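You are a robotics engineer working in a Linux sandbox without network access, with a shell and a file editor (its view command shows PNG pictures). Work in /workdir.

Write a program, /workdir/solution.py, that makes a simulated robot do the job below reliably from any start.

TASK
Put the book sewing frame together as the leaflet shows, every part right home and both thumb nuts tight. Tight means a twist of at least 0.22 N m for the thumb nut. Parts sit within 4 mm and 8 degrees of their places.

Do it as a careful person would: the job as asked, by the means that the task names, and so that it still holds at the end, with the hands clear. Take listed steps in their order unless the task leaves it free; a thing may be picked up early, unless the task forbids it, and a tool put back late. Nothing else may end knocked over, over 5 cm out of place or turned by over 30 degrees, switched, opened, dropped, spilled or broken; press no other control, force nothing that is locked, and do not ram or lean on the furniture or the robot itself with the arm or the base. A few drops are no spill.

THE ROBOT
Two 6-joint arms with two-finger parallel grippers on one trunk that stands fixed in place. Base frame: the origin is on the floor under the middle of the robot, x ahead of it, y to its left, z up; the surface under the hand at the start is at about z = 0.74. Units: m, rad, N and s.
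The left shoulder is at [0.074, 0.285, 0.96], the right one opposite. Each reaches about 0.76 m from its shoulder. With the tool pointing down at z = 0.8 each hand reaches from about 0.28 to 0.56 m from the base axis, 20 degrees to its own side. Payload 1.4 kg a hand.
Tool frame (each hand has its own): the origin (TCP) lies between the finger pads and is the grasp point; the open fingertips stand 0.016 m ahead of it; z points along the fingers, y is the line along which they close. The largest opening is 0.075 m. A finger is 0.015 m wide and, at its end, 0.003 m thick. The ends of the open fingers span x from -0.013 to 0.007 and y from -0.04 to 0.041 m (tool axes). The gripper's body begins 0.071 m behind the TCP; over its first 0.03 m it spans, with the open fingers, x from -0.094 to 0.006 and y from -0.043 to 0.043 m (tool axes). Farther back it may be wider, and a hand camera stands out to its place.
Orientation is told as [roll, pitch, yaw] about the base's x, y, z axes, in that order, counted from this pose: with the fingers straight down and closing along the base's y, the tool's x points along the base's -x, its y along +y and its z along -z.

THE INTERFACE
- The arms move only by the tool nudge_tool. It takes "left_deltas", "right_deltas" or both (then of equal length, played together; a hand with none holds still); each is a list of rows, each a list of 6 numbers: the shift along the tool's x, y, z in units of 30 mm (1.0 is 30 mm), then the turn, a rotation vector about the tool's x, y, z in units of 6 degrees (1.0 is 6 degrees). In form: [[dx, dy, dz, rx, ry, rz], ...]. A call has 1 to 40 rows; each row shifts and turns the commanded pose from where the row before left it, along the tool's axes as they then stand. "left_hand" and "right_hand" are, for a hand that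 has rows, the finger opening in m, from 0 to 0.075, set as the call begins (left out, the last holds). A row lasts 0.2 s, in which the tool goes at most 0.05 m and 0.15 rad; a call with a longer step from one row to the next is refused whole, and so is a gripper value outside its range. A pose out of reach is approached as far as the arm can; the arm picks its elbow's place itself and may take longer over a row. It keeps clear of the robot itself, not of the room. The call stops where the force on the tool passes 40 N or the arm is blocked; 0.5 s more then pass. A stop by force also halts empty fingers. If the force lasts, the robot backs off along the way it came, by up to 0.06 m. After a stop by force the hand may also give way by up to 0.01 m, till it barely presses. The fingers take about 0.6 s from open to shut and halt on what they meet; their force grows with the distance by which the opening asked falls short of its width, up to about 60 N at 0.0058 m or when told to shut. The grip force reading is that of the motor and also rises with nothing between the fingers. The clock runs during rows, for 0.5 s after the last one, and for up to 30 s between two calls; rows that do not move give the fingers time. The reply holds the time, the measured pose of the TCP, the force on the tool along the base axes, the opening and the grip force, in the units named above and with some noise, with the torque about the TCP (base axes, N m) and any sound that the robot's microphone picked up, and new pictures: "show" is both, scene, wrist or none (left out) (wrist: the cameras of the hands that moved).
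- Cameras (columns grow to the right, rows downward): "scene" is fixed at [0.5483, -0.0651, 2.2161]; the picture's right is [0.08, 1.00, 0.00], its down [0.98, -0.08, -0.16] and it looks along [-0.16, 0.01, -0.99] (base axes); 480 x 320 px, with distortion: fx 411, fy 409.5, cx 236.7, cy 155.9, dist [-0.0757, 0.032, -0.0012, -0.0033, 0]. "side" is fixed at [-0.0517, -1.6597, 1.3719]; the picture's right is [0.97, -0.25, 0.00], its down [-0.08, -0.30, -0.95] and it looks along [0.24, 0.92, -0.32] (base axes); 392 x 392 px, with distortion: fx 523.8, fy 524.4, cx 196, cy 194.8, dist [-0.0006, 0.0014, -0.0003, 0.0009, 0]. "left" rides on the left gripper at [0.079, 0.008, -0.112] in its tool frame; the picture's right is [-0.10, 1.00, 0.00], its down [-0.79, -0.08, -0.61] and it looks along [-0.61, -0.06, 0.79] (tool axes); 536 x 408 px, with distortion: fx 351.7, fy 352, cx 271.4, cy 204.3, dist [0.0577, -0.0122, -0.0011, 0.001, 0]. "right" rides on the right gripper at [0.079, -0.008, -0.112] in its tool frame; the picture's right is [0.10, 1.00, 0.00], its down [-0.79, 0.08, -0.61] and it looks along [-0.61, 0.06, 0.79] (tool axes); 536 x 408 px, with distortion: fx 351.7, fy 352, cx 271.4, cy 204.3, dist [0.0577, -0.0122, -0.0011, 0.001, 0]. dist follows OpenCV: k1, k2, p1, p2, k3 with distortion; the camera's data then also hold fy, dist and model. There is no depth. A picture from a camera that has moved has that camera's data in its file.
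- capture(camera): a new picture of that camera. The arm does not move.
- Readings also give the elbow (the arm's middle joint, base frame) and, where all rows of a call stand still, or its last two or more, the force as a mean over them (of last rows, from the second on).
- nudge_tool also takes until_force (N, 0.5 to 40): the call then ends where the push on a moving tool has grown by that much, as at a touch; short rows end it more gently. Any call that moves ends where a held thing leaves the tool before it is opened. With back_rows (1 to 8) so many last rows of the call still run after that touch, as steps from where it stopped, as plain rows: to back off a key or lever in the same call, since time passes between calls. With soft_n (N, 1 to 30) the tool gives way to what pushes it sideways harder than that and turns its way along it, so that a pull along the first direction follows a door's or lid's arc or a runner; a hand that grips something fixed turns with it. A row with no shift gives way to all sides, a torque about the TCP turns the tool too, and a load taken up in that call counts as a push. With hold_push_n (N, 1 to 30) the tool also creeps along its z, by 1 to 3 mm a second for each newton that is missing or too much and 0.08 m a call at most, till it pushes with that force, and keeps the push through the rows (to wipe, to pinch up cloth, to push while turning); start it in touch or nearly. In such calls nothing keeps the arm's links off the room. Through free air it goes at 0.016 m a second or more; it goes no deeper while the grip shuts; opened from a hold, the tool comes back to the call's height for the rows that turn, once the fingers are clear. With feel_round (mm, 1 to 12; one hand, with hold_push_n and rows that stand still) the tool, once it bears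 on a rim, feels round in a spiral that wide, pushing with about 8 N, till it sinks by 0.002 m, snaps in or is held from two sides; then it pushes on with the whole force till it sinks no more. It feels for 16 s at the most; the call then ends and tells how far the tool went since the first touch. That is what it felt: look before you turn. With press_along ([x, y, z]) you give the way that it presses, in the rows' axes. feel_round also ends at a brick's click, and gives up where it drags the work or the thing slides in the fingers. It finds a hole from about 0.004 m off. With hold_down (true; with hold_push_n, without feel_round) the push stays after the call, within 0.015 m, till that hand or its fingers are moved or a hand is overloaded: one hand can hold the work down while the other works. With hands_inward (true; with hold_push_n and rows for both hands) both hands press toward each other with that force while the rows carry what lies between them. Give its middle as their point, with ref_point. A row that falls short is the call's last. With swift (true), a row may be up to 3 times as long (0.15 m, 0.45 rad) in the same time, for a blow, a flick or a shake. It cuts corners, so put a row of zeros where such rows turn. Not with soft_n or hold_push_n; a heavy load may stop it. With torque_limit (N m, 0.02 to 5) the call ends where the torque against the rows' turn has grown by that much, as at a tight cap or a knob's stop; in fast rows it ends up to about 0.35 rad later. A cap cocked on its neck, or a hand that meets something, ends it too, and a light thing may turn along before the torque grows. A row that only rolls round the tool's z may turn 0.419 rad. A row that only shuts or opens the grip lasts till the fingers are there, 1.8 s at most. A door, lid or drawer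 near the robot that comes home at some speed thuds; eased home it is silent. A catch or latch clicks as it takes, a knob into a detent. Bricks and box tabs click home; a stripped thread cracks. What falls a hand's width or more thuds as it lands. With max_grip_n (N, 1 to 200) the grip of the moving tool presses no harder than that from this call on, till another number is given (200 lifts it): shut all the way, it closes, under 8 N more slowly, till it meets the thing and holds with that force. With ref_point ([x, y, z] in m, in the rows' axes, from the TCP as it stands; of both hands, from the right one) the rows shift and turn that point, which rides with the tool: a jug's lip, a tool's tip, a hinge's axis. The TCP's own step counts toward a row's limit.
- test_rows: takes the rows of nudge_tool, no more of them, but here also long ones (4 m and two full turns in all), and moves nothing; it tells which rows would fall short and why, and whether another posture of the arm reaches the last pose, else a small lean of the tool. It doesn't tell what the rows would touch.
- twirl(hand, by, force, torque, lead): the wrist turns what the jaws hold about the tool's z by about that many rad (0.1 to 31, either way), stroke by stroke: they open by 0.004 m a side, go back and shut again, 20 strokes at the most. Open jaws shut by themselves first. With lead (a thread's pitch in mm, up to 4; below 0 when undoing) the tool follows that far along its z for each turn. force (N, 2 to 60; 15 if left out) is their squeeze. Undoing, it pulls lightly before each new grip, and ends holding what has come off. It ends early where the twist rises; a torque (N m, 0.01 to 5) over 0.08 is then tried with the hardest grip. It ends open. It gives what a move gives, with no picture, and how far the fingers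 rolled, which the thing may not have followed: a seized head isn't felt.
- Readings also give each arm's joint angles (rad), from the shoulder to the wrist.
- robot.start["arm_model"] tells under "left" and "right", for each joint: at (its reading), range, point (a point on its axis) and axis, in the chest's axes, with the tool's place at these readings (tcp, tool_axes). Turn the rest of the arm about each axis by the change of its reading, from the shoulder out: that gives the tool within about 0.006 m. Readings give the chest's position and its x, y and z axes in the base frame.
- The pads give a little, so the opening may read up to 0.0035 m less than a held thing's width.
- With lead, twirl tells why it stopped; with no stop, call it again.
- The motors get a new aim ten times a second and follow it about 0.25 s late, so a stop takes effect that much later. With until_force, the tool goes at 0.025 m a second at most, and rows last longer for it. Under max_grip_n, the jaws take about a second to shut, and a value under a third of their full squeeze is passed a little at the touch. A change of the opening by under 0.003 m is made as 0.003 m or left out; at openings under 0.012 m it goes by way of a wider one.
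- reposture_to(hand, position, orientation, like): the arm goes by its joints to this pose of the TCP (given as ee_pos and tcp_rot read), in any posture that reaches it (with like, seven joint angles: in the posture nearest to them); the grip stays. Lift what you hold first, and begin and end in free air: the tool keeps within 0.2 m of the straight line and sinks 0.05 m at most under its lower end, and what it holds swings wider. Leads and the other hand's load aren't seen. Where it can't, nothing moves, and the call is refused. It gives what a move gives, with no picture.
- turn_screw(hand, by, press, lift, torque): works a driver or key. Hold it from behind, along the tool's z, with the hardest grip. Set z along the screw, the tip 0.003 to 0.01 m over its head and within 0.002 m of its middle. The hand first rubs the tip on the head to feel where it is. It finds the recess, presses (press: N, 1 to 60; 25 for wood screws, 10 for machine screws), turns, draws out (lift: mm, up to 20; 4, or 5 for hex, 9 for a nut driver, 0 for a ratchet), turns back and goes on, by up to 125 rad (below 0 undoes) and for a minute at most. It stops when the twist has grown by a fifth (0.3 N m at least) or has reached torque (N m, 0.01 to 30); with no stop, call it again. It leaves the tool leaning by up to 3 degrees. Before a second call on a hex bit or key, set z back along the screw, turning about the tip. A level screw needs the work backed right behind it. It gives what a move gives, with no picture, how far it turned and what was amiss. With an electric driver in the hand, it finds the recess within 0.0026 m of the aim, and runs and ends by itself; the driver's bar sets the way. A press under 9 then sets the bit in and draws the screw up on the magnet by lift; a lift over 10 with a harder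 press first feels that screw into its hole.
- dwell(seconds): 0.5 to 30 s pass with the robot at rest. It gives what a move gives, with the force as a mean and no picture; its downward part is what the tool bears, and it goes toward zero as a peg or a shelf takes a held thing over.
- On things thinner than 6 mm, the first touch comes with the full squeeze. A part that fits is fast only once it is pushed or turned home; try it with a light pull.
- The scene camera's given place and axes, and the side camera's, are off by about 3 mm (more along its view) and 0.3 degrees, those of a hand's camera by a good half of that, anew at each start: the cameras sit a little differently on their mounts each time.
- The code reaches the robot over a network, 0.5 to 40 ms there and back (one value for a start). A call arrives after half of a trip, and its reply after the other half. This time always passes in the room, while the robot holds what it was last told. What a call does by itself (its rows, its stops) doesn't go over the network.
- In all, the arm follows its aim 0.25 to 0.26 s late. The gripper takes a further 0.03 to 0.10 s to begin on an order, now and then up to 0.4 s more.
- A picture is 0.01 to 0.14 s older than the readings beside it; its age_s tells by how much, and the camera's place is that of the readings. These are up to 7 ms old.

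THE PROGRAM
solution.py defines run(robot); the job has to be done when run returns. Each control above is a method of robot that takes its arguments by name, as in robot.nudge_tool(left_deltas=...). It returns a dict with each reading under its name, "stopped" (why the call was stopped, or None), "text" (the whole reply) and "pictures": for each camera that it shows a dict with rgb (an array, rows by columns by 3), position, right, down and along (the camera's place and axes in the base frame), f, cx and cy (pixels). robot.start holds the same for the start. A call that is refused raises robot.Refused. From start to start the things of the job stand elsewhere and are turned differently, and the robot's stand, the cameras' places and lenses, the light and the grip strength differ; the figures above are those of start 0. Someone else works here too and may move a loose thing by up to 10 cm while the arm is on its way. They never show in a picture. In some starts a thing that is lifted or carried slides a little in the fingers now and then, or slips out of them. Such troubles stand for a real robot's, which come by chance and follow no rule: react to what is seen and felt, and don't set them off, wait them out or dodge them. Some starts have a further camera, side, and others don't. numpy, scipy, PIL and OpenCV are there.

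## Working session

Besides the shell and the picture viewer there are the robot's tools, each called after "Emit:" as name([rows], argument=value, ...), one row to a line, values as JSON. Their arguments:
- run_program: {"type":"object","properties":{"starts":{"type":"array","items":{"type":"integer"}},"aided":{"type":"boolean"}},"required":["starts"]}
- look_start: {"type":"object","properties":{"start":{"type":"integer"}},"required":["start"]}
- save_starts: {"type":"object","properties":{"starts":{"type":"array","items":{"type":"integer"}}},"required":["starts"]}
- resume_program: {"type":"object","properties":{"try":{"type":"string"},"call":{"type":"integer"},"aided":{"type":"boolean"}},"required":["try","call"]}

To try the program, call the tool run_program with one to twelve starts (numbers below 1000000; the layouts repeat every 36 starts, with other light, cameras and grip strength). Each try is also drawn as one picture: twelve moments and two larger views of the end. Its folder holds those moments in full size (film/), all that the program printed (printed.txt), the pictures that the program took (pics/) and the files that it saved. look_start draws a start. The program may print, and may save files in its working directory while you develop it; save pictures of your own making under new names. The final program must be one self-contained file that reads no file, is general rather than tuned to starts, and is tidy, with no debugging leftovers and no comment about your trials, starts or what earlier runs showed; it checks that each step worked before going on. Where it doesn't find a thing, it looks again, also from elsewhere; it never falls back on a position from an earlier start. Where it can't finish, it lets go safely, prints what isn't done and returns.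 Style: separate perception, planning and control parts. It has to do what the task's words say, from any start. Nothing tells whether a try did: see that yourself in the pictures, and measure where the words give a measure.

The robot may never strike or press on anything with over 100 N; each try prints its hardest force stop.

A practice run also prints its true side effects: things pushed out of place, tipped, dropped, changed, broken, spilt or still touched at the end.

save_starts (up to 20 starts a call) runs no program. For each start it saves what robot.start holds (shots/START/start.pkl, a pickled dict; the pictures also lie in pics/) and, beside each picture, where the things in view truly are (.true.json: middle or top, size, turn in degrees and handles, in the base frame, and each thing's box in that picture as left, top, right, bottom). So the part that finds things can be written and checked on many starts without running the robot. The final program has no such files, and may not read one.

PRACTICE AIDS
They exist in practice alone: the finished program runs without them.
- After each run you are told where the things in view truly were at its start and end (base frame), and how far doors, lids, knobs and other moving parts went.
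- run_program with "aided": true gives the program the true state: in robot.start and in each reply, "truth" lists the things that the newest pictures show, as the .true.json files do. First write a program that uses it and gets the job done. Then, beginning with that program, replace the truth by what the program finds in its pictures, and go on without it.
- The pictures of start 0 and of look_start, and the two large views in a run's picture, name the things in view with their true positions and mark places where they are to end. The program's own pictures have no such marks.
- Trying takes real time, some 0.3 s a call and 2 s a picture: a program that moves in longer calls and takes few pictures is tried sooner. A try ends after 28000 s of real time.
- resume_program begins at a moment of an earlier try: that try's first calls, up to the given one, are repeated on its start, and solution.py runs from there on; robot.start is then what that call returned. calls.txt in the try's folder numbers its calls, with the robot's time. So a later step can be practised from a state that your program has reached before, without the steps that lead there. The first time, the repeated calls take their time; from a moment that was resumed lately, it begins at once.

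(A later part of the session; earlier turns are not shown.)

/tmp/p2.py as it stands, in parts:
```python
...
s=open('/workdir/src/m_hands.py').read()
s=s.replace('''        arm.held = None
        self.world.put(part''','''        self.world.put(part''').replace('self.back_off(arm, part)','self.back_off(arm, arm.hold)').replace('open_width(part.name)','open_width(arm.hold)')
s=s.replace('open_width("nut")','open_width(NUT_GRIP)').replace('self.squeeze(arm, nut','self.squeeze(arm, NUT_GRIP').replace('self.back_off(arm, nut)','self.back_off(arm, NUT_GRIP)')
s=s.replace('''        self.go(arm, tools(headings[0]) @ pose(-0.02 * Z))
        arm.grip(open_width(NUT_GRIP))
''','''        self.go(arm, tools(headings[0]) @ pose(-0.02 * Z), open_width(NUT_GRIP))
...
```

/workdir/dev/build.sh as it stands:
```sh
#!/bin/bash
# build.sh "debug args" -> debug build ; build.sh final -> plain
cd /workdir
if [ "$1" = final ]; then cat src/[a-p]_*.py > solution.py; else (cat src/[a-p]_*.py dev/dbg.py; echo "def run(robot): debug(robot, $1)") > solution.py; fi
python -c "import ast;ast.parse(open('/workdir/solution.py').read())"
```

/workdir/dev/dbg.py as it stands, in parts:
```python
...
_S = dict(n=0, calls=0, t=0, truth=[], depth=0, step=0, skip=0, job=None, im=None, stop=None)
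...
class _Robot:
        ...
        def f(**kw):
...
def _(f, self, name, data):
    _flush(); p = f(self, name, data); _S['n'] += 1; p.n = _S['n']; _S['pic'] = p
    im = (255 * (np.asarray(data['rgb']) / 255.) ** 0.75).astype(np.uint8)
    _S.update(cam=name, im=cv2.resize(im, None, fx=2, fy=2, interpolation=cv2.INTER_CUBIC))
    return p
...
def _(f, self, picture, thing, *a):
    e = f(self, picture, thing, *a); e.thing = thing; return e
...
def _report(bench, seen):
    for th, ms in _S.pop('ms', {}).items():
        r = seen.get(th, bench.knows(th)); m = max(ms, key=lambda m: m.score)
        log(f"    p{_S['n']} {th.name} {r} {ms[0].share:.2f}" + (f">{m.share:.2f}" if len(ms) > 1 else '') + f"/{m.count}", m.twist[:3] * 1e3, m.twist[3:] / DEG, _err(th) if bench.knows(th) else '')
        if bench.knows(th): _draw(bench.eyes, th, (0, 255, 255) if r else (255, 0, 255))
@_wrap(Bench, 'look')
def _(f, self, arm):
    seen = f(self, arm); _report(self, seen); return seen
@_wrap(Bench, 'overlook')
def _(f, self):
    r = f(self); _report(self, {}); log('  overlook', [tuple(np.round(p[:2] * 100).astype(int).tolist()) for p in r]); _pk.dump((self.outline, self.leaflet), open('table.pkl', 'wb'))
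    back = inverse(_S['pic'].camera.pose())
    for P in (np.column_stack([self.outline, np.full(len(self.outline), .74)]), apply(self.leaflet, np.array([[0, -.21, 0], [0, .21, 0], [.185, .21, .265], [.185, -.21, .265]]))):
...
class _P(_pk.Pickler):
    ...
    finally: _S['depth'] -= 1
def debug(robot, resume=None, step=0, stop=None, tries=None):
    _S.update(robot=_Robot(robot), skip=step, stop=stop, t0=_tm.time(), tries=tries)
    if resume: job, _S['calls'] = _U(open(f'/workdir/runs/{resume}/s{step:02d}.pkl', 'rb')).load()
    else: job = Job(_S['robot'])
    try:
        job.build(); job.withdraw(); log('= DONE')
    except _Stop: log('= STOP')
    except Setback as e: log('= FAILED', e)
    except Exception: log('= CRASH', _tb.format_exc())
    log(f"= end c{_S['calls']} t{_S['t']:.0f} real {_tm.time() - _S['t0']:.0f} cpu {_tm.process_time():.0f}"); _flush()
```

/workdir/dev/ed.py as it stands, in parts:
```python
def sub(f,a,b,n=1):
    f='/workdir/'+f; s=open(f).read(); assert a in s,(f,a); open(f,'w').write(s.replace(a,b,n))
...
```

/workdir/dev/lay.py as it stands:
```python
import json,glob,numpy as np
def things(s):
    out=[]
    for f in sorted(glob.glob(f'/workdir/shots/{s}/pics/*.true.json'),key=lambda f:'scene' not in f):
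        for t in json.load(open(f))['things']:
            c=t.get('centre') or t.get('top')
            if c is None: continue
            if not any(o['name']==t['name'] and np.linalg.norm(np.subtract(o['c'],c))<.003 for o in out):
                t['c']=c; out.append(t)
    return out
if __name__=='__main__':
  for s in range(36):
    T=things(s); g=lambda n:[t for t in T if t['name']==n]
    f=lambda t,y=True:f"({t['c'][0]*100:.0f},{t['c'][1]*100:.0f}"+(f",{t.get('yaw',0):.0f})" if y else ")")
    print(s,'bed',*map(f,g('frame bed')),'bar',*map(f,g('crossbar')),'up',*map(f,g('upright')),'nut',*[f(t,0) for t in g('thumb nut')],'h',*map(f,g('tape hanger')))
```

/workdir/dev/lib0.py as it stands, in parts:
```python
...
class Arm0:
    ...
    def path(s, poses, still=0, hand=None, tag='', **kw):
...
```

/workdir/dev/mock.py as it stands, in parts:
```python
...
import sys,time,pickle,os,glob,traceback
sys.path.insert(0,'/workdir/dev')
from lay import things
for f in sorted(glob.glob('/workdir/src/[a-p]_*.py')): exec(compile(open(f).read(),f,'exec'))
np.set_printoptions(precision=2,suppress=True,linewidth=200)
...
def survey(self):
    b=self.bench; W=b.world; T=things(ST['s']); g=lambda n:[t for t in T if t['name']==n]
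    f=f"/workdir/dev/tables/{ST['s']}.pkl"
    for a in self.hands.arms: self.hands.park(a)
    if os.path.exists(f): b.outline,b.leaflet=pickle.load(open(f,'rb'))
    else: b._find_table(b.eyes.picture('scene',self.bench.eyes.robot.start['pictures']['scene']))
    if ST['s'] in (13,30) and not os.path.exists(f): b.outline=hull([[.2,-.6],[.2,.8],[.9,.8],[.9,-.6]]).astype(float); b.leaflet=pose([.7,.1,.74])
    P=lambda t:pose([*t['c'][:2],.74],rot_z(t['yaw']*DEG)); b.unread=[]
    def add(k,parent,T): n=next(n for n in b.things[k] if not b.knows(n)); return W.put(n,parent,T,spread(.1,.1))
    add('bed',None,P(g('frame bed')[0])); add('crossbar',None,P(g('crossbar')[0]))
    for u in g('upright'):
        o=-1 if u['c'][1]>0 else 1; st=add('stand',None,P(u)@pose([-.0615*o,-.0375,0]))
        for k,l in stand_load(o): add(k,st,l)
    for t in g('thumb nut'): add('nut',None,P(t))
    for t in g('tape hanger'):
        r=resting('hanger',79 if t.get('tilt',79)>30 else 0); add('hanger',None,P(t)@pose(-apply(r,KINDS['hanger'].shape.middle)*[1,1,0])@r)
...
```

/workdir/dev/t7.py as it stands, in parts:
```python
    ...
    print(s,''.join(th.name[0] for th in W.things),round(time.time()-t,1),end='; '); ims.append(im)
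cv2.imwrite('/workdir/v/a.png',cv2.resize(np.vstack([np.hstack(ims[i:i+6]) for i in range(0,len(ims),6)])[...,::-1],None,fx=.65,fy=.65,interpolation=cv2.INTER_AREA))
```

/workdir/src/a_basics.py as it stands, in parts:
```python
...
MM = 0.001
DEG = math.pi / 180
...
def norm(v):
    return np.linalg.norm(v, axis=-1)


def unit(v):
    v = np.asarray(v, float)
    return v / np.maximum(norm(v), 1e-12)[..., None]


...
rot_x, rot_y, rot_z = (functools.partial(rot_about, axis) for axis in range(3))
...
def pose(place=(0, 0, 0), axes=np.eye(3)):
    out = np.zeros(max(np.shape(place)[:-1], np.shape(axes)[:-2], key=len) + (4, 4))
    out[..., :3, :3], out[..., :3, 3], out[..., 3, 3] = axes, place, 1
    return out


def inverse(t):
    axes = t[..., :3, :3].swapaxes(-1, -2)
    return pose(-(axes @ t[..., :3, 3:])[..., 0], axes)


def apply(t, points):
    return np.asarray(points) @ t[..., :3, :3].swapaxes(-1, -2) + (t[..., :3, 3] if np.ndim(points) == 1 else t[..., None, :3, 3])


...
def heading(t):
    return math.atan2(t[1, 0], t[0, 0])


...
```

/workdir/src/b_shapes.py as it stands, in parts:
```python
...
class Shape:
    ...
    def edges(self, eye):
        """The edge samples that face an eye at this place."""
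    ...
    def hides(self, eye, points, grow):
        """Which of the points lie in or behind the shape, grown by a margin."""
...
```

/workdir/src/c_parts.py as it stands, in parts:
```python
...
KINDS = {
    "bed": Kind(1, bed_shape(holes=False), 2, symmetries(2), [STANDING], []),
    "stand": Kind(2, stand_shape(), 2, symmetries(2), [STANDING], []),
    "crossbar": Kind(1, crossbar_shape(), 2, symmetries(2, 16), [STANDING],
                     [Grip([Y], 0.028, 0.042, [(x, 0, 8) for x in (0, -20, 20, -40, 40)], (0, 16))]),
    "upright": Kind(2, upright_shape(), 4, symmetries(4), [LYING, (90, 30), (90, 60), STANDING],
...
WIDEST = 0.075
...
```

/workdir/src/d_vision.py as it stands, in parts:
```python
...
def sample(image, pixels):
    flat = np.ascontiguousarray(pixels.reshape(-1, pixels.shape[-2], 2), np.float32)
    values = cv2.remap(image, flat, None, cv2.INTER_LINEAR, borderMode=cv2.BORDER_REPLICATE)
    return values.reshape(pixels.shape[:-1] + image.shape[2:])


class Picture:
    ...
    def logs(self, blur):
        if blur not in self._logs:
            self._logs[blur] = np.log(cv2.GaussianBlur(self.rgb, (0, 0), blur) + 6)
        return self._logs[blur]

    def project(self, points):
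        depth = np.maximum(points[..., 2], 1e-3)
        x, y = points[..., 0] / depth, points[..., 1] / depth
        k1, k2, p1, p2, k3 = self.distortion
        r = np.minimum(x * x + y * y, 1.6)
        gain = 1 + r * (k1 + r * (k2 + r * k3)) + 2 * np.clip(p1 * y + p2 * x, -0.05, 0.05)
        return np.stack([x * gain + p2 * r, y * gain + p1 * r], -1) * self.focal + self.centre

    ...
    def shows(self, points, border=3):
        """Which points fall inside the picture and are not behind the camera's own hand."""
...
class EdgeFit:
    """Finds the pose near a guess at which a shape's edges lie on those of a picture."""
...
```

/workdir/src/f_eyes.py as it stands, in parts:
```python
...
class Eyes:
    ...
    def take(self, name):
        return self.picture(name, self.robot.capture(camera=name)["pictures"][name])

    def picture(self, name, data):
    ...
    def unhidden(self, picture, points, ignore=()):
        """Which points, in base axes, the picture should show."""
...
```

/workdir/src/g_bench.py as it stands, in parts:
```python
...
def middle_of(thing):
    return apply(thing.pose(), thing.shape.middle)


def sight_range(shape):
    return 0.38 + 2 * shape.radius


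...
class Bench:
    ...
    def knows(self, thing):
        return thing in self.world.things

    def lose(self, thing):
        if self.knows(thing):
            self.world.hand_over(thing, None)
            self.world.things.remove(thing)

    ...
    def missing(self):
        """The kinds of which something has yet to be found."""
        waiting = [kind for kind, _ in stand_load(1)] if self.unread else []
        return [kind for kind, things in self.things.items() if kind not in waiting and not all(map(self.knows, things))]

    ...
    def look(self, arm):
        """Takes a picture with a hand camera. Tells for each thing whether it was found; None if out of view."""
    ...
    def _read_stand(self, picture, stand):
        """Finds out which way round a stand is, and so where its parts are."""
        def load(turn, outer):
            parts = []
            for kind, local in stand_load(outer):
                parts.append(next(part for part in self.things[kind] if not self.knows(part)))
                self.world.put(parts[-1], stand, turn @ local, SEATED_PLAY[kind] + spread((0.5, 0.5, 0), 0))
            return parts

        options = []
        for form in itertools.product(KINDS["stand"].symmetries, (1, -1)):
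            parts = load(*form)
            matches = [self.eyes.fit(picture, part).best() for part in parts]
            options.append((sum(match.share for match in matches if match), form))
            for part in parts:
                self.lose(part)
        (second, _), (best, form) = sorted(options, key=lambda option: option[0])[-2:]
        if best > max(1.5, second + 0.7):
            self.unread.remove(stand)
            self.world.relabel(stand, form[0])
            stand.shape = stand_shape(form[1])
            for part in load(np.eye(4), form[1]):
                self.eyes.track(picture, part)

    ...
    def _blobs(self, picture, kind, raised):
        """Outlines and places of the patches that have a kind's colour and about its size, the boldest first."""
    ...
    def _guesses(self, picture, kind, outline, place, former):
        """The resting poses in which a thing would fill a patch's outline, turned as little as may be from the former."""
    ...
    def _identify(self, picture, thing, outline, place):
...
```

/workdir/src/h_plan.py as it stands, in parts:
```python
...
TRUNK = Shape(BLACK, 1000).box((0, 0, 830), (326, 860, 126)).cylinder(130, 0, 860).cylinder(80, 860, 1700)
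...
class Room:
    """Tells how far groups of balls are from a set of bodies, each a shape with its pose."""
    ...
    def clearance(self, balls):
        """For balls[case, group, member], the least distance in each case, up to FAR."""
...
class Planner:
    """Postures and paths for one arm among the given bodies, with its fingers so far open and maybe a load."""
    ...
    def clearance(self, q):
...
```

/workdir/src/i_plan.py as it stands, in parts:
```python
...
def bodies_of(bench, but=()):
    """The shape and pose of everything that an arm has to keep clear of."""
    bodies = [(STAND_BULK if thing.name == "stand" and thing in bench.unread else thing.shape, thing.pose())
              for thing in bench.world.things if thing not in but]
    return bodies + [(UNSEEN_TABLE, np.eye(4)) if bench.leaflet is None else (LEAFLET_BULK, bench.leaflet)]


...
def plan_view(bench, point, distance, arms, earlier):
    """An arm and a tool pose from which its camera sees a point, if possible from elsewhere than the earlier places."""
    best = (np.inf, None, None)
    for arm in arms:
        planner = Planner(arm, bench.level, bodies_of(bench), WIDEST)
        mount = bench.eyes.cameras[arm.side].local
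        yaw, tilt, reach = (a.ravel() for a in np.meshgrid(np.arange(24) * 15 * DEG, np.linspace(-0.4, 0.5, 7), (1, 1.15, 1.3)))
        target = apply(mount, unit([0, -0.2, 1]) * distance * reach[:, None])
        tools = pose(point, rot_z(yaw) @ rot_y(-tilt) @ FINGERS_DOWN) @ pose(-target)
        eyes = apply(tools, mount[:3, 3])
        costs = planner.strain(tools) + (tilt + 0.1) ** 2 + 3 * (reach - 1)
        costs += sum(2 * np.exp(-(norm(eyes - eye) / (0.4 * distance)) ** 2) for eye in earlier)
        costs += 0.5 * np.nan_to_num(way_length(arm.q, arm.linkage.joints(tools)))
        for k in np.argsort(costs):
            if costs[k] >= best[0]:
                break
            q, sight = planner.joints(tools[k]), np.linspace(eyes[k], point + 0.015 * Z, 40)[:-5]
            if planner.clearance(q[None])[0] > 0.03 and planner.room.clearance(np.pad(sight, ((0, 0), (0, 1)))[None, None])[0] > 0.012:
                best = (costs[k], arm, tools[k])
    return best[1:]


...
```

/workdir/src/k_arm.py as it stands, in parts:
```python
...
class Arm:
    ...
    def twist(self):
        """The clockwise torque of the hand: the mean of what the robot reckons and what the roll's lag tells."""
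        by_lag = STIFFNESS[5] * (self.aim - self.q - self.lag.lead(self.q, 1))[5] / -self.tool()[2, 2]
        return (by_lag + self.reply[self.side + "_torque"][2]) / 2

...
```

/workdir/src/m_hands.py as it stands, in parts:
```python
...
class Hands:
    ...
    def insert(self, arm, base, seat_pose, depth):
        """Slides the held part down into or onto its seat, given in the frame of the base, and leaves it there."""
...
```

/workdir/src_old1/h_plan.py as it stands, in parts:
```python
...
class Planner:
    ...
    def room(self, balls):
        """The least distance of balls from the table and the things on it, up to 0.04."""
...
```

```bash
cd /workdir && cat dev/ed.py && cat > /tmp/e.py <<'EOF'
from ed import *
sub('src/i_plan.py','''    best = (np.inf, None, None)
    for arm in arms:
        planner = Planner(arm, bench.level, bodies_of(bench), WIDEST)''','''    best, screens = (np.inf, None, None), Room([(TRUNK, np.eye(4))] + [(thing.shape, thing.pose()) for thing in bench.world.things])
    for arm in arms:
        planner = Planner(arm, bench.level, bodies_of(bench), WIDEST)''')
sub('src/i_plan.py','planner.room.clearance(np.pad(sight','screens.clearance(np.pad(sight')
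sub('src/g_bench.py','''            for part in parts:
                self.lose(part)
''','''            for part in parts:
                self.lose(part)
                part.local = np.eye(4)
''')
sub('dev/dbg.py','''def _(f, self, arm):
    seen = f(self, arm)''','''def _(f, self, arm):
    if _S.get('dump') and self.missing():
        import io; b = io.BytesIO(); _P(b).dump((self, arm))
        seen = f(self, arm); _report(self, seen)
        _pk.dump((b.getvalue(), _S['data'], _S['truth']), open(f"l{_S['n']:03d}.pkl", 'wb')); return seen
    seen = f(self, arm)''')
sub('dev/dbg.py',"p.n = _S['n'];","p.n = _S['n']; _S['data'] = data;")
sub('dev/dbg.py',"stop=None, tries=None):\n    _S.update(","stop=None, tries=None, dump=True):\n    _S.update(dump=dump, ")
EOF
PYTHONPATH=dev python /tmp/e.py && dev/build.sh "stop=2, tries=2"
```

```text
def sub(f,a,b,n=1):
    f='/workdir/'+f; s=open(f).read(); assert a in s,(f,a); open(f,'w').write(s.replace(a,b,n))
def between(f,a,b,new):
    f='/workdir/'+f; s=open(f).read(); i=s.index(a); j=s.index(b,i) if b else len(s); open(f,'w').write(s[:i]+new+s[j:])
```

Emit:
run_program(starts=[0,1,8,14,16,25], aided=true)

```text
start 0: the program ran to its end; ended at 77 s after 27 calls; force stops 0; side effects: none; picture: runs/027_start0/film.png
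truly, at the start (base frame, m): frame bed middle [0.442, -0.095, 0.753], turned -86.0 degrees; tape hanger middle [0.265, 0.285, 0.747], turned 130.0 degrees; tape anchor middle [0.356, 0.252, 0.773], turned -106.0 degrees; tape hanger middle [0.214, 0.211, 0.747], turned 85.0 degrees; tape anchor middle [0.331, -0.401, 0.773], turned -102.0 degrees; tape hanger middle [0.51, -0.385, 0.747], turned 166.0 degrees; tape anchor middle [0.344, -0.342, 0.773], turned -102.0 degrees; tape hanger middle [0.327, -0.184, 0.747], turned 2.0 degrees; upright middle [0.461, 0.349, 0.84], turned -106.0 degrees; height collar middle [0.391, 0.368, 0.778], turned -106.0 degrees; upright middle [0.392, -0.477, 0.84], turned -102.0 degrees; height collar middle [0.32, -0.462, 0.778], turned -102.0 degrees; crossbar middle [0.258, -0.063, 0.748], turned -89.0 degrees; thumb nut middle [0.312, 0.136, 0.749], turned 53.0 degrees; thumb nut middle [0.505, -0.3, 0.749], turned 89.0 degrees; parts stand middle [0.368, -0.409, 0.754], turned -102.0 degrees
truly, at the end (base frame, m): frame bed middle [0.442, -0.095, 0.753], turned -86.0 degrees; tape hanger middle [0.265, 0.285, 0.747], turned 130.0 degrees; tape anchor middle [0.356, 0.252, 0.773], turned -106.0 degrees; tape hanger middle [0.214, 0.211, 0.747], turned 85.0 degrees; tape anchor middle [0.331, -0.401, 0.773], turned -102.0 degrees; tape hanger middle [0.51, -0.385, 0.747], turned 166.0 degrees; tape anchor middle [0.344, -0.342, 0.773], turned -102.0 degrees; tape hanger middle [0.327, -0.184, 0.747], turned 2.0 degrees; upright middle [0.461, 0.349, 0.84], turned -106.0 degrees; height collar middle [0.391, 0.368, 0.778], turned -106.0 degrees; upright middle [0.392, -0.477, 0.84], turned -102.0 degrees; height collar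 middle [0.32, -0.462, 0.778], turned -102.0 degrees; crossbar middle [0.258, -0.063, 0.748], turned -89.0 degrees; thumb nut middle [0.312, 0.136, 0.749], turned 53.0 degrees; thumb nut middle [0.505, -0.3, 0.749], turned 89.0 degrees; parts stand middle [0.408, 0.299, 0.754], turned -106.0 degrees

start 1: the program ran to its end; ended at 87 s after 36 calls; force stops 0; side effects: none; picture: runs/027_start1/film.png
truly, at the start (base frame, m): frame bed middle [0.548, 0.147, 0.753], turned -83.0 degrees; tape anchor middle [0.462, 0.429, 0.773], turned -88.0 degrees; tape hanger middle [0.584, 0.364, 0.748], turned -179.0 degrees; tape anchor middle [0.464, 0.369, 0.773], turned -88.0 degrees; tape hanger middle [0.356, 0.582, 0.747], turned -92.0 degrees; tape anchor middle [0.493, -0.193, 0.773], turned -81.0 degrees; tape hanger middle [0.327, -0.044, 0.747], turned -142.0 degrees; tape anchor middle [0.484, -0.133, 0.773], turned -81.0 degrees; tape hanger middle [0.34, -0.201, 0.747], turned -173.0 degrees; upright middle [0.535, 0.494, 0.84], turned -88.0 degrees; height collar middle [0.462, 0.491, 0.778], turned -88.0 degrees; upright middle [0.577, -0.242, 0.84], turned -81.0 degrees; height collar middle [0.505, -0.253, 0.778], turned -81.0 degrees; crossbar middle [0.347, 0.258, 0.748], turned -83.0 degrees; thumb nut middle [0.632, 0.482, 0.749], turned -117.0 degrees; thumb nut middle [0.322, 0.042, 0.749], turned 42.0 degrees
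truly, at the end (base frame, m): frame bed middle [0.548, 0.147, 0.753], turned -83.0 degrees; tape anchor middle [0.462, 0.429, 0.773], turned -88.0 degrees; tape hanger middle [0.584, 0.364, 0.748], turned -179.0 degrees; tape anchor middle [0.464, 0.369, 0.773], turned -88.0 degrees; tape hanger middle [0.356, 0.582, 0.747], turned -92.0 degrees; tape anchor middle [0.493, -0.193, 0.773], turned -81.0 degrees; tape hanger middle [0.327, -0.044, 0.747], turned -142.0 degrees; tape anchor middle [0.484, -0.133, 0.773], turned -81.0 degrees; tape hanger middle [0.34, -0.201, 0.747], turned -173.0 degrees; upright middle [0.535, 0.494, 0.84], turned -88.0 degrees; height collar middle [0.462, 0.491, 0.778], turned -88.0 degrees; upright middle [0.577, -0.242, 0.84], turned -81.0 degrees; height collar middle [0.505, -0.253, 0.778], turned -81.0 degrees; crossbar middle [0.347, 0.258, 0.748], turned -83.0 degrees; thumb nut middle [0.632, 0.482, 0.749], turned -117.0 degrees; thumb nut middle [0.322, 0.042, 0.749], turned 42.0 degrees

start 8: the program ran to its end; ended at 76 s after 33 calls; force stops 0; side effects: none; picture: runs/027_start8/film.png
truly, at the start (base frame, m): frame bed middle [0.577, 0.147, 0.753], turned 86.0 degrees; tape anchor middle [0.478, 0.481, 0.773], turned -85.0 degrees; tape hanger middle [0.679, 0.454, 0.747], turned -156.0 degrees; tape anchor middle [0.484, 0.421, 0.773], turned -85.0 degrees; tape hanger middle [0.514, 0.637, 0.747], turned -104.0 degrees; tape anchor middle [0.485, -0.195, 0.773], turned -98.0 degrees; tape hanger middle [0.451, -0.006, 0.747], turned 173.0 degrees; tape anchor middle [0.493, -0.136, 0.773], turned -98.0 degrees; tape hanger middle [0.309, 0.041, 0.742], turned 94.0 degrees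; upright middle [0.547, 0.55, 0.84], turned -85.0 degrees; height collar middle [0.474, 0.543, 0.778], turned -85.0 degrees; upright middle [0.55, -0.267, 0.84], turned -98.0 degrees; height collar middle [0.478, -0.257, 0.778], turned -98.0 degrees; crossbar middle [0.409, 0.221, 0.748], turned 87.0 degrees; thumb nut middle [0.357, 0.493, 0.749], turned 144.0 degrees; thumb nut middle [0.39, 0.031, 0.749], turned -81.0 degrees
truly, at the end (base frame, m): frame bed middle [0.577, 0.147, 0.753], turned 86.0 degrees; tape anchor middle [0.478, 0.481, 0.773], turned -85.0 degrees; tape hanger middle [0.679, 0.454, 0.747], turned -156.0 degrees; tape anchor middle [0.484, 0.421, 0.773], turned -85.0 degrees; tape hanger middle [0.514, 0.637, 0.747], turned -104.0 degrees; tape anchor middle [0.485, -0.195, 0.773], turned -98.0 degrees; tape hanger middle [0.451, -0.006, 0.747], turned 173.0 degrees; tape anchor middle [0.493, -0.136, 0.773], turned -98.0 degrees; tape hanger middle [0.309, 0.041, 0.742], turned 94.0 degrees; upright middle [0.547, 0.55, 0.84], turned -85.0 degrees; height collar middle [0.474, 0.543, 0.778], turned -85.0 degrees; upright middle [0.55, -0.267, 0.84], turned -98.0 degrees; height collar middle [0.478, -0.257, 0.778], turned -98.0 degrees; crossbar middle [0.409, 0.221, 0.748], turned 87.0 degrees; thumb nut middle [0.357, 0.493, 0.749], turned 144.0 degrees; thumb nut middle [0.39, 0.031, 0.749], turned -81.0 degrees

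start 14: the program ran to its end; ended at 98 s after 41 calls; force stops 0; side effects: none; picture: runs/027_start14/film.png
truly, at the start (base frame, m): frame bed middle [0.512, 0.049, 0.753], turned -63.0 degrees; tape anchor middle [0.499, 0.365, 0.773], turned -95.0 degrees; tape hanger middle [0.378, 0.39, 0.747], turned 168.0 degrees; tape anchor middle [0.494, 0.305, 0.773], turned -95.0 degrees; tape hanger middle [0.711, 0.456, 0.747], turned -10.0 degrees; tape anchor middle [0.465, -0.246, 0.773], turned -99.0 degrees; tape hanger middle [0.718, -0.296, 0.747], turned 173.0 degrees; tape anchor middle [0.475, -0.187, 0.773], turned -99.0 degrees; tape hanger middle [0.65, -0.205, 0.747], turned 3.0 degrees; upright middle [0.579, 0.42, 0.84], turned -95.0 degrees; height collar middle [0.506, 0.426, 0.778], turned -95.0 degrees; upright middle [0.529, -0.319, 0.84], turned -99.0 degrees; height collar middle [0.457, -0.307, 0.778], turned -99.0 degrees; crossbar middle [0.333, -0.012, 0.748], turned -90.0 degrees; thumb nut middle [0.654, 0.346, 0.749], turned -25.0 degrees; thumb nut middle [0.375, -0.237, 0.749], turned -1.0 degrees
truly, at the end (base frame, m): frame bed middle [0.512, 0.049, 0.753], turned -63.0 degrees; tape anchor middle [0.499, 0.365, 0.773], turned -95.0 degrees; tape hanger middle [0.378, 0.39, 0.747], turned 168.0 degrees; tape anchor middle [0.494, 0.305, 0.773], turned -95.0 degrees; tape hanger middle [0.711, 0.456, 0.747], turned -10.0 degrees; tape anchor middle [0.465, -0.246, 0.773], turned -99.0 degrees; tape hanger middle [0.718, -0.296, 0.747], turned 173.0 degrees; tape anchor middle [0.475, -0.187, 0.773], turned -99.0 degrees; tape hanger middle [0.65, -0.205, 0.747], turned 3.0 degrees; upright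 middle [0.579, 0.42, 0.84], turned -95.0 degrees; height collar middle [0.506, 0.426, 0.778], turned -95.0 degrees; upright middle [0.529, -0.319, 0.84], turned -99.0 degrees; height collar middle [0.457, -0.307, 0.778], turned -99.0 degrees; crossbar middle [0.333, -0.012, 0.748], turned -90.0 degrees; thumb nut middle [0.654, 0.346, 0.749], turned -25.0 degrees; thumb nut middle [0.375, -0.237, 0.749], turned -1.0 degrees

start 16: the program ran to its end; ended at 79 s after 31 calls; force stops 0; side effects: none; picture: runs/027_start16/film.png
truly, at the start (base frame, m): frame bed middle [0.473, -0.008, 0.753], turned -90.0 degrees; tape anchor middle [0.374, 0.345, 0.773], turned -90.0 degrees; tape hanger middle [0.58, 0.213, 0.747], turned -14.0 degrees; tape anchor middle [0.375, 0.285, 0.773], turned -90.0 degrees; tape hanger middle [0.485, 0.203, 0.747], turned -101.0 degrees; tape anchor middle [0.392, -0.343, 0.773], turned -57.0 degrees; tape hanger middle [0.258, -0.248, 0.747], turned 57.0 degrees; tape anchor middle [0.359, -0.293, 0.773], turned -57.0 degrees; tape hanger middle [0.384, -0.235, 0.768], turned 63.0 degrees; upright middle [0.449, 0.407, 0.84], turned -90.0 degrees; height collar middle [0.376, 0.407, 0.778], turned -90.0 degrees; upright middle [0.488, -0.354, 0.84], turned -57.0 degrees; height collar middle [0.427, -0.394, 0.778], turned -57.0 degrees; crossbar middle [0.322, 0.033, 0.748], turned -91.0 degrees; thumb nut middle [0.266, 0.2, 0.749], turned 179.0 degrees; thumb nut middle [0.258, -0.172, 0.749], turned -91.0 degrees
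truly, at the end (base frame, m): frame bed middle [0.473, -0.008, 0.753], turned -90.0 degrees; tape anchor middle [0.374, 0.345, 0.773], turned -90.0 degrees; tape hanger middle [0.58, 0.213, 0.747], turned -14.0 degrees; tape anchor middle [0.375, 0.285, 0.773], turned -90.0 degrees; tape hanger middle [0.485, 0.203, 0.747], turned -101.0 degrees; tape anchor middle [0.392, -0.343, 0.773], turned -57.0 degrees; tape hanger middle [0.258, -0.248, 0.747], turned 57.0 degrees; tape anchor middle [0.359, -0.293, 0.773], turned -57.0 degrees; tape hanger middle [0.384, -0.235, 0.768], turned 63.0 degrees; upright middle [0.449, 0.407, 0.84], turned -90.0 degrees; height collar middle [0.376, 0.407, 0.778], turned -90.0 degrees; upright middle [0.488, -0.354, 0.84], turned -57.0 degrees; height collar middle [0.427, -0.394, 0.778], turned -57.0 degrees; crossbar middle [0.322, 0.033, 0.748], turned -91.0 degrees; thumb nut middle [0.266, 0.2, 0.749], turned 179.0 degrees; thumb nut middle [0.258, -0.172, 0.749], turned -91.0 degrees

start 25: the program ran to its end; ended at 76 s after 31 calls; force stops 0; side effects: none; picture: runs/027_start25/film.png
truly, at the start (base frame, m): frame bed middle [0.434, -0.04, 0.753], turned 90.0 degrees; tape anchor middle [0.336, 0.278, 0.773], turned -71.0 degrees; tape hanger middle [0.197, 0.356, 0.747], turned 130.0 degrees; tape anchor middle [0.355, 0.222, 0.773], turned -71.0 degrees; tape hanger middle [0.411, 0.496, 0.747], turned 56.0 degrees; tape anchor middle [0.31, -0.362, 0.773], turned -88.0 degrees; tape hanger middle [0.201, -0.27, 0.747], turned 51.0 degrees; tape anchor middle [0.308, -0.302, 0.773], turned -88.0 degrees; tape hanger middle [0.521, -0.398, 0.747], turned -153.0 degrees; upright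 middle [0.387, 0.361, 0.84], turned -71.0 degrees; height collar middle [0.318, 0.338, 0.778], turned -71.0 degrees; upright middle [0.388, -0.42, 0.84], turned -88.0 degrees; height collar middle [0.315, -0.423, 0.778], turned -88.0 degrees; crossbar middle [0.259, -0.044, 0.748], turned -88.0 degrees; thumb nut middle [0.239, 0.218, 0.749], turned -5.0 degrees; thumb nut middle [0.476, -0.297, 0.749], turned 49.0 degrees
truly, at the end (base frame, m): frame bed middle [0.434, -0.04, 0.753], turned 90.0 degrees; tape anchor middle [0.336, 0.278, 0.773], turned -71.0 degrees; tape hanger middle [0.197, 0.356, 0.747], turned 130.0 degrees; tape anchor middle [0.355, 0.222, 0.773], turned -71.0 degrees; tape hanger middle [0.411, 0.496, 0.747], turned 56.0 degrees; tape anchor middle [0.31, -0.362, 0.773], turned -88.0 degrees; tape hanger middle [0.201, -0.27, 0.747], turned 51.0 degrees; tape anchor middle [0.308, -0.302, 0.773], turned -88.0 degrees; tape hanger middle [0.521, -0.398, 0.747], turned -153.0 degrees; upright middle [0.387, 0.361, 0.84], turned -71.0 degrees; height collar middle [0.318, 0.338, 0.778], turned -71.0 degrees; upright middle [0.388, -0.42, 0.84], turned -88.0 degrees; height collar middle [0.315, -0.423, 0.778], turned -88.0 degrees; crossbar middle [0.259, -0.044, 0.748], turned -88.0 degrees; thumb nut middle [0.239, 0.218, 0.749], turned -5.0 degrees; thumb nut middle [0.476, -0.297, 0.749], turned 49.0 degrees
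```

```bash
cd /workdir && grep -h "^=\|SETBACK\|!!" runs/027_start*/log.txt; cat > dev/rp.py <<'EOF'
# offline replay of dumped looks: exec'ed prelude
import sys,glob,io,os,pickle,time
sys.path.insert(0,'/workdir/dev'); os.chdir('/tmp')
exec(''.join(open(f).read() for f in sorted(glob.glob('/workdir/src/[a-p]_*.py'))))
np.set_printoptions(precision=1, suppress=True, linewidth=190)
_SHARED = {**{('shape', k): v.shape for k, v in KINDS.items()}, **{('grip', k, i): g for k, v in KINDS.items() for i, g in enumerate(v.grips)}}
class Rob:
    def capture(s,camera): return {'pictures':{camera:s.data}}
class _U(pickle.Unpickler):
    def persistent_load(self, n): return self.rob if n == 'robot' else _SHARED[n] if isinstance(n, tuple) else globals()[n]
def load(f):
    b,data,truth=pickle.load(open(f,'rb')); u=_U(io.BytesIO(b)); u.rob=Rob(); u.rob.data=data
    bench,arm=u.load(); return bench,arm,data,truth
def loadjob(f):
    u=_U(open(f,'rb')); u.rob=Rob(); return u.load()[0]
def draw(im,eyes,picture,thing,col,k=2):
    T=thing.pose(); S = inverse(picture.camera.pose()) @ T; eye = inverse(S)[:3, 3]; E = thing.shape.edges(eye)
    m = eyes.unhidden(picture, apply(T, E.points), (thing,)) & ~thing.shape.hides(eye, E.points + 0.001 * E.outward, -0.15 * MM)
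    for u, v in picture.project(apply(S, E.points[m])): cv2.circle(im, (int(round(k * u + (k-1)/2)), int(round(k * v + (k-1)/2))), 1, col, -1)
def canvas(data,k=2): return cv2.resize((255 * (np.asarray(data['rgb']) / 255.) ** 0.75).astype(np.uint8), None, fx=k, fy=k, interpolation=cv2.INTER_CUBIC)
EOF
cat > dev/t10.py <<'EOF'
exec(open('/workdir/dev/rp.py').read())
from lay import things
tiles=[];stat={}
pat=sys.argv[1] if len(sys.argv)>1 else '027_start*'
for f in sorted(glob.glob(f'/workdir/runs/{pat}/l*.pkl')):
    bench,arm,data,truth=load(f); s=int(f.split('start')[1].split('/')[0]); tag=f"{s}/{f[-7:-4]}"
    T=things(s%36)
    for k in ('nut','hanger'):
        for t in bench.things[k]: bench.lose(t); t.local=np.eye(4)
    t0=time.process_time(); seen=bench.look(arm); dt=time.process_time()-t0
    pic=bench.eyes.take(arm.side); eye=pic.camera.pose()[:3,3]
    off=(middle_of(bench.bed)-next(t['c'] for t in T if t['name']=='frame bed'))*[1,1,0]
    im=canvas(data)
    found=[t for k in ('nut','hanger') for t in bench.things[k] if bench.knows(t)]
    for t in found: draw(im,bench.eyes,pic,t,(0,255,255))
    def tile(c,txt):
        u,v=2*pic.project(apply(inverse(pic.camera.pose()),c)); a=cv2.getRectSubPix(im,(200,200),(float(u),float(v)))
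        cv2.putText(a,tag+' '+txt,(2,12),0,.4,(255,255,0)); tiles.append(a)
    for t in T:
        k={'thumb nut':'nut','tape hanger':'hanger'}.get(t['name'])
        if not k: continue
        c=t['c']+off; m=[x for x in found if x.name==k and norm(middle_of(x)-c)<.02]
        ring=c+0.02*np.array([X,-X,Y,-Y,0*X]); vis=bench.eyes.unhidden(pic,ring,found).mean(); d=norm(c-eye)
        if m:
            x=min(m,key=lambda x:norm(middle_of(x)-c)); found.remove(x); tilt=math.acos(min(1,abs(x.pose()[2,2])))/DEG
            dy=(heading(x.pose())/DEG-t['yaw']+180)%360-180 if k=='hanger' and t['tilt']>10 else 0
            e=norm(middle_of(x)-c)*1e3; ok=e<4 and abs(tilt-t['tilt'])<4 and abs(dy)<4
            r='ok' if ok else 'POOR'
            if not ok: print(tag,k,r,f"d {d:.2f} vis {vis} e {e:.1f} tilt {tilt:.0f}/{t['tilt']} dy {dy:.0f}"); tile(c,'poor')
        elif vis>.9 and d<sight_range(KINDS[k].shape): r='MISSED'; print(tag,k,r,f"d {d:.2f}"); tile(c,'missed')
        else: continue
        stat[k,r]=stat.get((k,r),0)+1
    for x in found: print(tag,x.name,'FALSE',middle_of(x)*1e3); tile(middle_of(x),'false '+x.name); stat[x.name,'FALSE']=stat.get((x.name,'FALSE'),0)+1
    stat['maxt']=max(stat.get('maxt',0),round(dt,1))
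print(stat)
if tiles:
    tiles=tiles[:42]; tiles+=[tiles[0]*0]*(-len(tiles)%7)
    cv2.imwrite('/workdir/v/a.png',np.vstack([np.hstack(tiles[i:i+7]) for i in range(0,len(tiles),7)])[...,::-1])
EOF
time python dev/t10.py
```

```text
= step 1 survey c0 t0 real 0
= STOP
= end c27 t77 real 62 cpu 16
= step 1 survey c0 t0 real 0
= STOP
= end c36 t87 real 69 cpu 17
= step 1 survey c0 t0 real 0
= STOP
= end c41 t98 real 70 cpu 13
= step 1 survey c0 t0 real 0
= STOP
= end c31 t79 real 59 cpu 14
= step 1 survey c0 t0 real 0
= STOP
= end c31 t76 real 58 cpu 13
= step 1 survey c0 t0 real 0
= STOP
= end c33 t76 real 60 cpu 15
0/004 hanger MISSED d 0.42
0/006 hanger FALSE [241.2 193.4 747.1]
0/006 hanger FALSE [466.4 369.2 796. ]
0/008 nut FALSE [616.8 -53.  752.9]
0/011 hanger POOR d 0.27 vis 1.0 e 4.4 tilt 79/80 dy -2
0/011 hanger FALSE [243.1 212.8 768. ]
1/004 nut POOR d 0.41 vis 0.2 e 14.8 tilt 84/0 dy 0
1/005 nut FALSE [686.9  14.6 761.2]
1/005 hanger FALSE [730.1 159.7 747. ]
1/011 hanger FALSE [832.3 393.2 743.1]
1/014 nut FALSE [716.9 327.1 756.8]
1/014 hanger FALSE [729.8  67.2 750.9]
1/014 hanger FALSE [753.7  42.  739.9]
14/006 hanger FALSE [669.2 344.8 739.2]
14/009 nut POOR d 0.25 vis 0.2 e 7.6 tilt 71/0 dy 0
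14/012 hanger POOR d 0.34 vis 0.6 e 5.3 tilt 79/79 dy 8
14/012 hanger MISSED d 0.27
14/014 hanger FALSE [ 528.5 -135.1  775.1]
14/015 nut FALSE [746.5  35.2 759.8]
14/015 nut FALSE [779.6 166.2 762. ]
14/015 hanger FALSE [542.  -81.3 762.2]
16/009 hanger MISSED d 0.35
16/009 hanger FALSE [ 413.3 -176.8  747.3]
16/011 nut POOR d 0.27 vis 1.0 e 6.3 tilt 11/0 dy 0
16/012 hanger MISSED d 0.29
16/012 hanger MISSED d 0.32
16/012 nut POOR d 0.27 vis 1.0 e 2.8 tilt 10/0 dy 0
16/012 hanger FALSE [ 194.2 -333.2  768. ]
25/004 hanger FALSE [632.2  62.9 741. ]
25/005 hanger FALSE [ 615.9 -118.2  746.7]
25/006 hanger FALSE [217.  359.7 768.2]
25/006 hanger FALSE [399.5 360.2 779.4]
25/007 nut FALSE [ 582.8 -208.6  760.9]
25/011 nut POOR d 0.27 vis 1.0 e 6.4 tilt 7/0 dy 0
25/011 hanger FALSE [333.3 213.5 775.1]
25/012 hanger POOR d 0.27 vis 1.0 e 14.0 tilt 78/79 dy -4
8/011 hanger FALSE [278.4 693.6 747.1]
8/012 nut FALSE [746.1  71.6 757.7]
8/013 hanger POOR d 0.29 vis 1.0 e 1.8 tilt 63/61 dy 4
8/013 nut POOR d 0.31 vis 0.2 e 12.5 tilt 82/0 dy 0
{('hanger', 'MISSED'): 5, 'maxt': 6.9, ('hanger', 'ok'): 9, ('nut', 'ok'): 9, ('hanger', 'FALSE'): 18, ('nut', 'FALSE'): 7, ('hanger', 'POOR'): 4, ('nut', 'POOR'): 6}
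real	1m31.339s
user	2m5.284s
sys	0m0.629s
```

View /workdir/v/a.png

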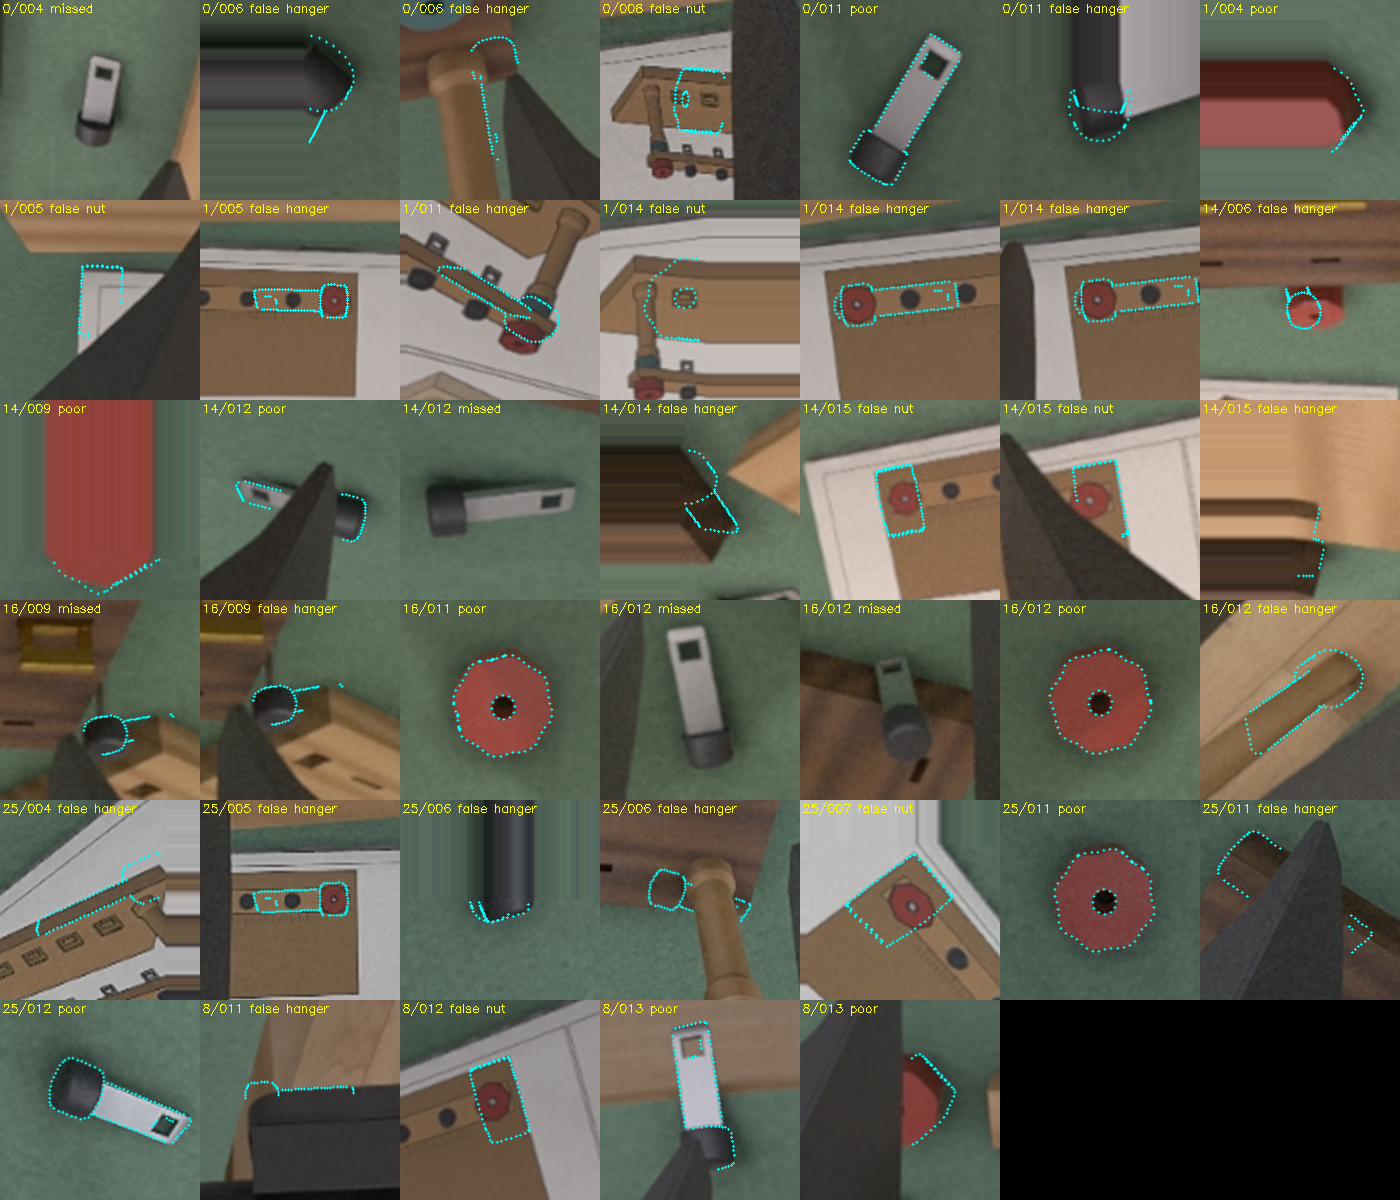

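```bash
cd /workdir && cat > dev/t11.py <<'EOF'
exec(open('/workdir/dev/rp.py').read())
from lay import things
for tag in sys.argv[2:]:
    s,n=tag.split('/'); f=glob.glob(f'/workdir/runs/{sys.argv[1]}_start{s}/l{n}.pkl')[0]
    bench,arm,data,truth=load(f); T=things(int(s)%36)
    for k in ('nut','hanger'):
        for t in bench.things[k]: bench.lose(t); t.local=np.eye(4)
    bench._discover=lambda *a:[]
    bench.look(arm); pic=bench.eyes.take(arm.side); del bench._discover
    off=(middle_of(bench.bed)-next(t['c'] for t in T if t['name']=='frame bed'))*[1,1,0]
    print(tag,[(np.round((t['c']+off)*1e3),t['yaw'],t['tilt']) for t in T if t['name']=='tape hanger' and pic.shows(apply(inverse(pic.camera.pose()),np.array([t['c']])))[0]])
    ob=EdgeFit.best
    def best(self,*a,**k):
        m=ob(self,*a,**k); G=pic.camera.pose()@self.guess
        print('     try',G[:3,3]*1e3,f"yaw {heading(G)/DEG:.0f} tilt {math.acos(G[2,2])/DEG:.0f}",m and (round(m.share,2),m.count,round(m.score),m.twist[:3]*1e3,m.twist[3:]/DEG)); return m
    EdgeFit.best=best
    for o,p in bench._blobs(pic,'hanger',False):
        near=min(norm(p-t['c']-off) for t in T if t['name']=='tape hanger')
        print('  blob',p*1e3,len(bench._guesses(pic,'hanger',o,p,np.eye(4))))
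        if near<.06: print('   ->',bench._identify(pic,bench.things['hanger'][0],o,p)); bench.lose(bench.things['hanger'][0])
    EdgeFit.best=ob
EOF
python dev/t11.py 027 0/004 14/012 16/012 25/012 0/011
cat > /tmp/col.py <<'EOF'
exec(open('/workdir/dev/rp.py').read())
from lay import things
out={}
for f in sorted(glob.glob('/workdir/runs/027_start*/l*.pkl')):
    bench,arm,data,truth=load(f); s=int(f.split('start')[1].split('/')[0]); T=things(s)
    for k in ('nut','hanger'):
        for t in bench.things[k]: bench.lose(t)
    bench._discover=lambda *a:[]
    bench.look(arm); pic=bench.eyes.take(arm.side); off=(middle_of(bench.bed)-next(t['c'] for t in T if t['name']=='frame bed'))*[1,1,0]
    P=[]
    for t in T:
        c=t['c']+off;R=rot_z(t.get('yaw',0)*DEG)
        if t['name']=='thumb nut': P.append(('nut',c+[.009,0,.009]))
        if t['name']=='height collar': P.append(('collar',c+[.009,0,.01]))
        if t['name']=='tape anchor': P.append(('anchor',c+[0,0,.013]))
        if t['name']=='crossbar': P.append(('bar',c+[0,0,.008]))
        if t['name']=='upright': P.append(('upright',c-[0,0,.02]))
        if t['name']=='tape hanger' and t['tilt']>70: P+=[('head',c+R@[0,-.021,.004]),('blade',c+R@[0,.004,0]),('table',c+R@[.03,0,-.007])]
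    for st in bench.things['stand']: P.append(('stand',middle_of(st)+.014*Z))
    for k,p in P:
        q=apply(inverse(pic.camera.pose()),p[None])
        if pic.shows(q,8)[0] and bench.eyes.unhidden(pic,p[None]+.016*unit(pic.camera.pose()[:3,3]-p))[0]:
            l=sample(pic.logs(1),pic.project(q)[None])[0,0]; out.setdefault(k,[]).append([l[0]-l[1],l[2]-l[1],np.exp(l[1])/100])
np.set_printoptions(precision=2)
for k,v in out.items(): print(k,len(v),*np.percentile(v,[0,10,50,90,100],axis=0).T)
EOF
python /tmp/col.py
```

```text
0/004 [(array([ 514., -385.,  747.]), 166.0, 79), (array([ 331., -184.,  747.]), 2.0, 79)]
  blob [ 521.9 -367.   747. ] 26
     try [ 537.2 -404.   741.8] yaw -158 tilt 79 (np.float64(0.78), 79, 33, array([23.5, -0.4,  0.3]), array([ -0.1, -27.2,  -5.2]))
     try [ 518.8 -407.5  741.8] yaw 180 tilt 79 (np.float64(0.79), 79, 38, array([ 4.2,  0.8, -4.6]), array([-0. , -5.9, -1.2]))
     try [ 516.7 -407.4  741.8] yaw 178 tilt 79 (np.float64(0.79), 79, 38, array([ 2. ,  0.8, -4.7]), array([-0. , -3.5, -0.7]))
     try [ 537.2 -404.   741.8] yaw -158 tilt 79 (np.float64(0.97), 53, 35, array([ 6.4, -3.5,  2.6]), array([-7.4, -6.2, -2.6]))
     try [ 518.8 -407.5  741.8] yaw 180 tilt 79 (np.float64(0.95), 68, 44, array([-2. , -3.9, -2.2]), array([-6.4,  2.8,  5.6]))
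     try [ 516.7 -407.4  741.8] yaw 178 tilt 79 (np.float64(0.95), 68, 44, array([-4.2, -3.8, -2. ]), array([-6.2,  5.3,  5.2]))
   -> True
  blob [ 616.6 -213.4  747. ] 5
  blob [ 508.1 -296.   747. ] 1
  blob [699.1 -48.  747. ] 0
  blob [ 788.5 -770.   747. ] 0
  blob [ 629.4 -344.2  747. ] 4
  blob [ 161.1 -700.3  747. ] 0
14/012 [(array([ 654., -201.,  747.]), 3.0, 79)]
  blob [776.7  88.  747. ] 26
  blob [ 729.8 -269.1  747. ] 22
head 46 [-0.27 -0.03  0.03  0.08  0.25] [-0.3  -0.06  0.    0.04  0.08] [0.25 0.29 0.38 0.56 0.64]
blade 47 [-0.08 -0.03  0.03  0.09  0.1 ] [-0.12 -0.09 -0.02  0.03  0.05] [0.38 0.67 1.01 1.36 1.93]
table 49 [-0.29 -0.26 -0.21 -0.16 -0.1 ] [-0.28 -0.27 -0.2  -0.16 -0.15] [0.56 0.66 0.86 0.99 1.11]
bar 11 [0.23 0.24 0.28 0.3  0.31] [-0.43 -0.39 -0.35 -0.28 -0.26] [0.93 0.98 1.09 1.23 1.36]
nut 25 [0.58 0.67 0.79 0.91 0.96] [-0.2  -0.16 -0.12 -0.06 -0.02] [0.46 0.49 0.56 0.68 0.7 ]
anchor 37 [0.22 0.25 0.3  0.35 0.48] [-1.44 -1.27 -0.92 -0.67 -0.55] [0.41 0.45 0.66 0.84 0.95]
upright 14 [0.25 0.26 0.31 0.35 0.36] [-0.52 -0.46 -0.4  -0.36 -0.35] [0.64 0.7  0.8  0.91 0.92]
collar 16 [-0.46 -0.43 -0.37 -0.32 -0.23] [-0.04 -0.01  0.05  0.07  0.08] [0.7  0.72 0.81 0.91 0.96]
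stand 19 [0.27 0.29 0.33 0.38 0.4 ] [-0.31 -0.29 -0.23 -0.16 -0.16] [0.4  0.43 0.5  0.55 0.58]Traceback (most recent call last):
  File "/workdir/dev/t11.py", line 20, in <module>
    if near<.06: print('   ->',bench._identify(pic,bench.things['hanger'][0],o,p)); bench.lose(bench.things['hanger'][0])
                               ~~~~~~~~~~~~~~~^^^^^^^^^^^^^^^^^^^^^^^^^^^^^^^^^^^
  File "<string>", line 1194, in _identify
  File "/workdir/dev/t11.py", line 15, in best
    print('     try',G[:3,3]*1e3,f"yaw {heading(G)/DEG:.0f} tilt {math.acos(G[2,2])/DEG:.0f}",m and (round(m.share,2),m.count,round(m.score),m.twist[:3]*1e3,m.twist[3:]/DEG)); return m
                                                                  ~~~~~~~~~^^^^^^^^
ValueError: math domain error
```

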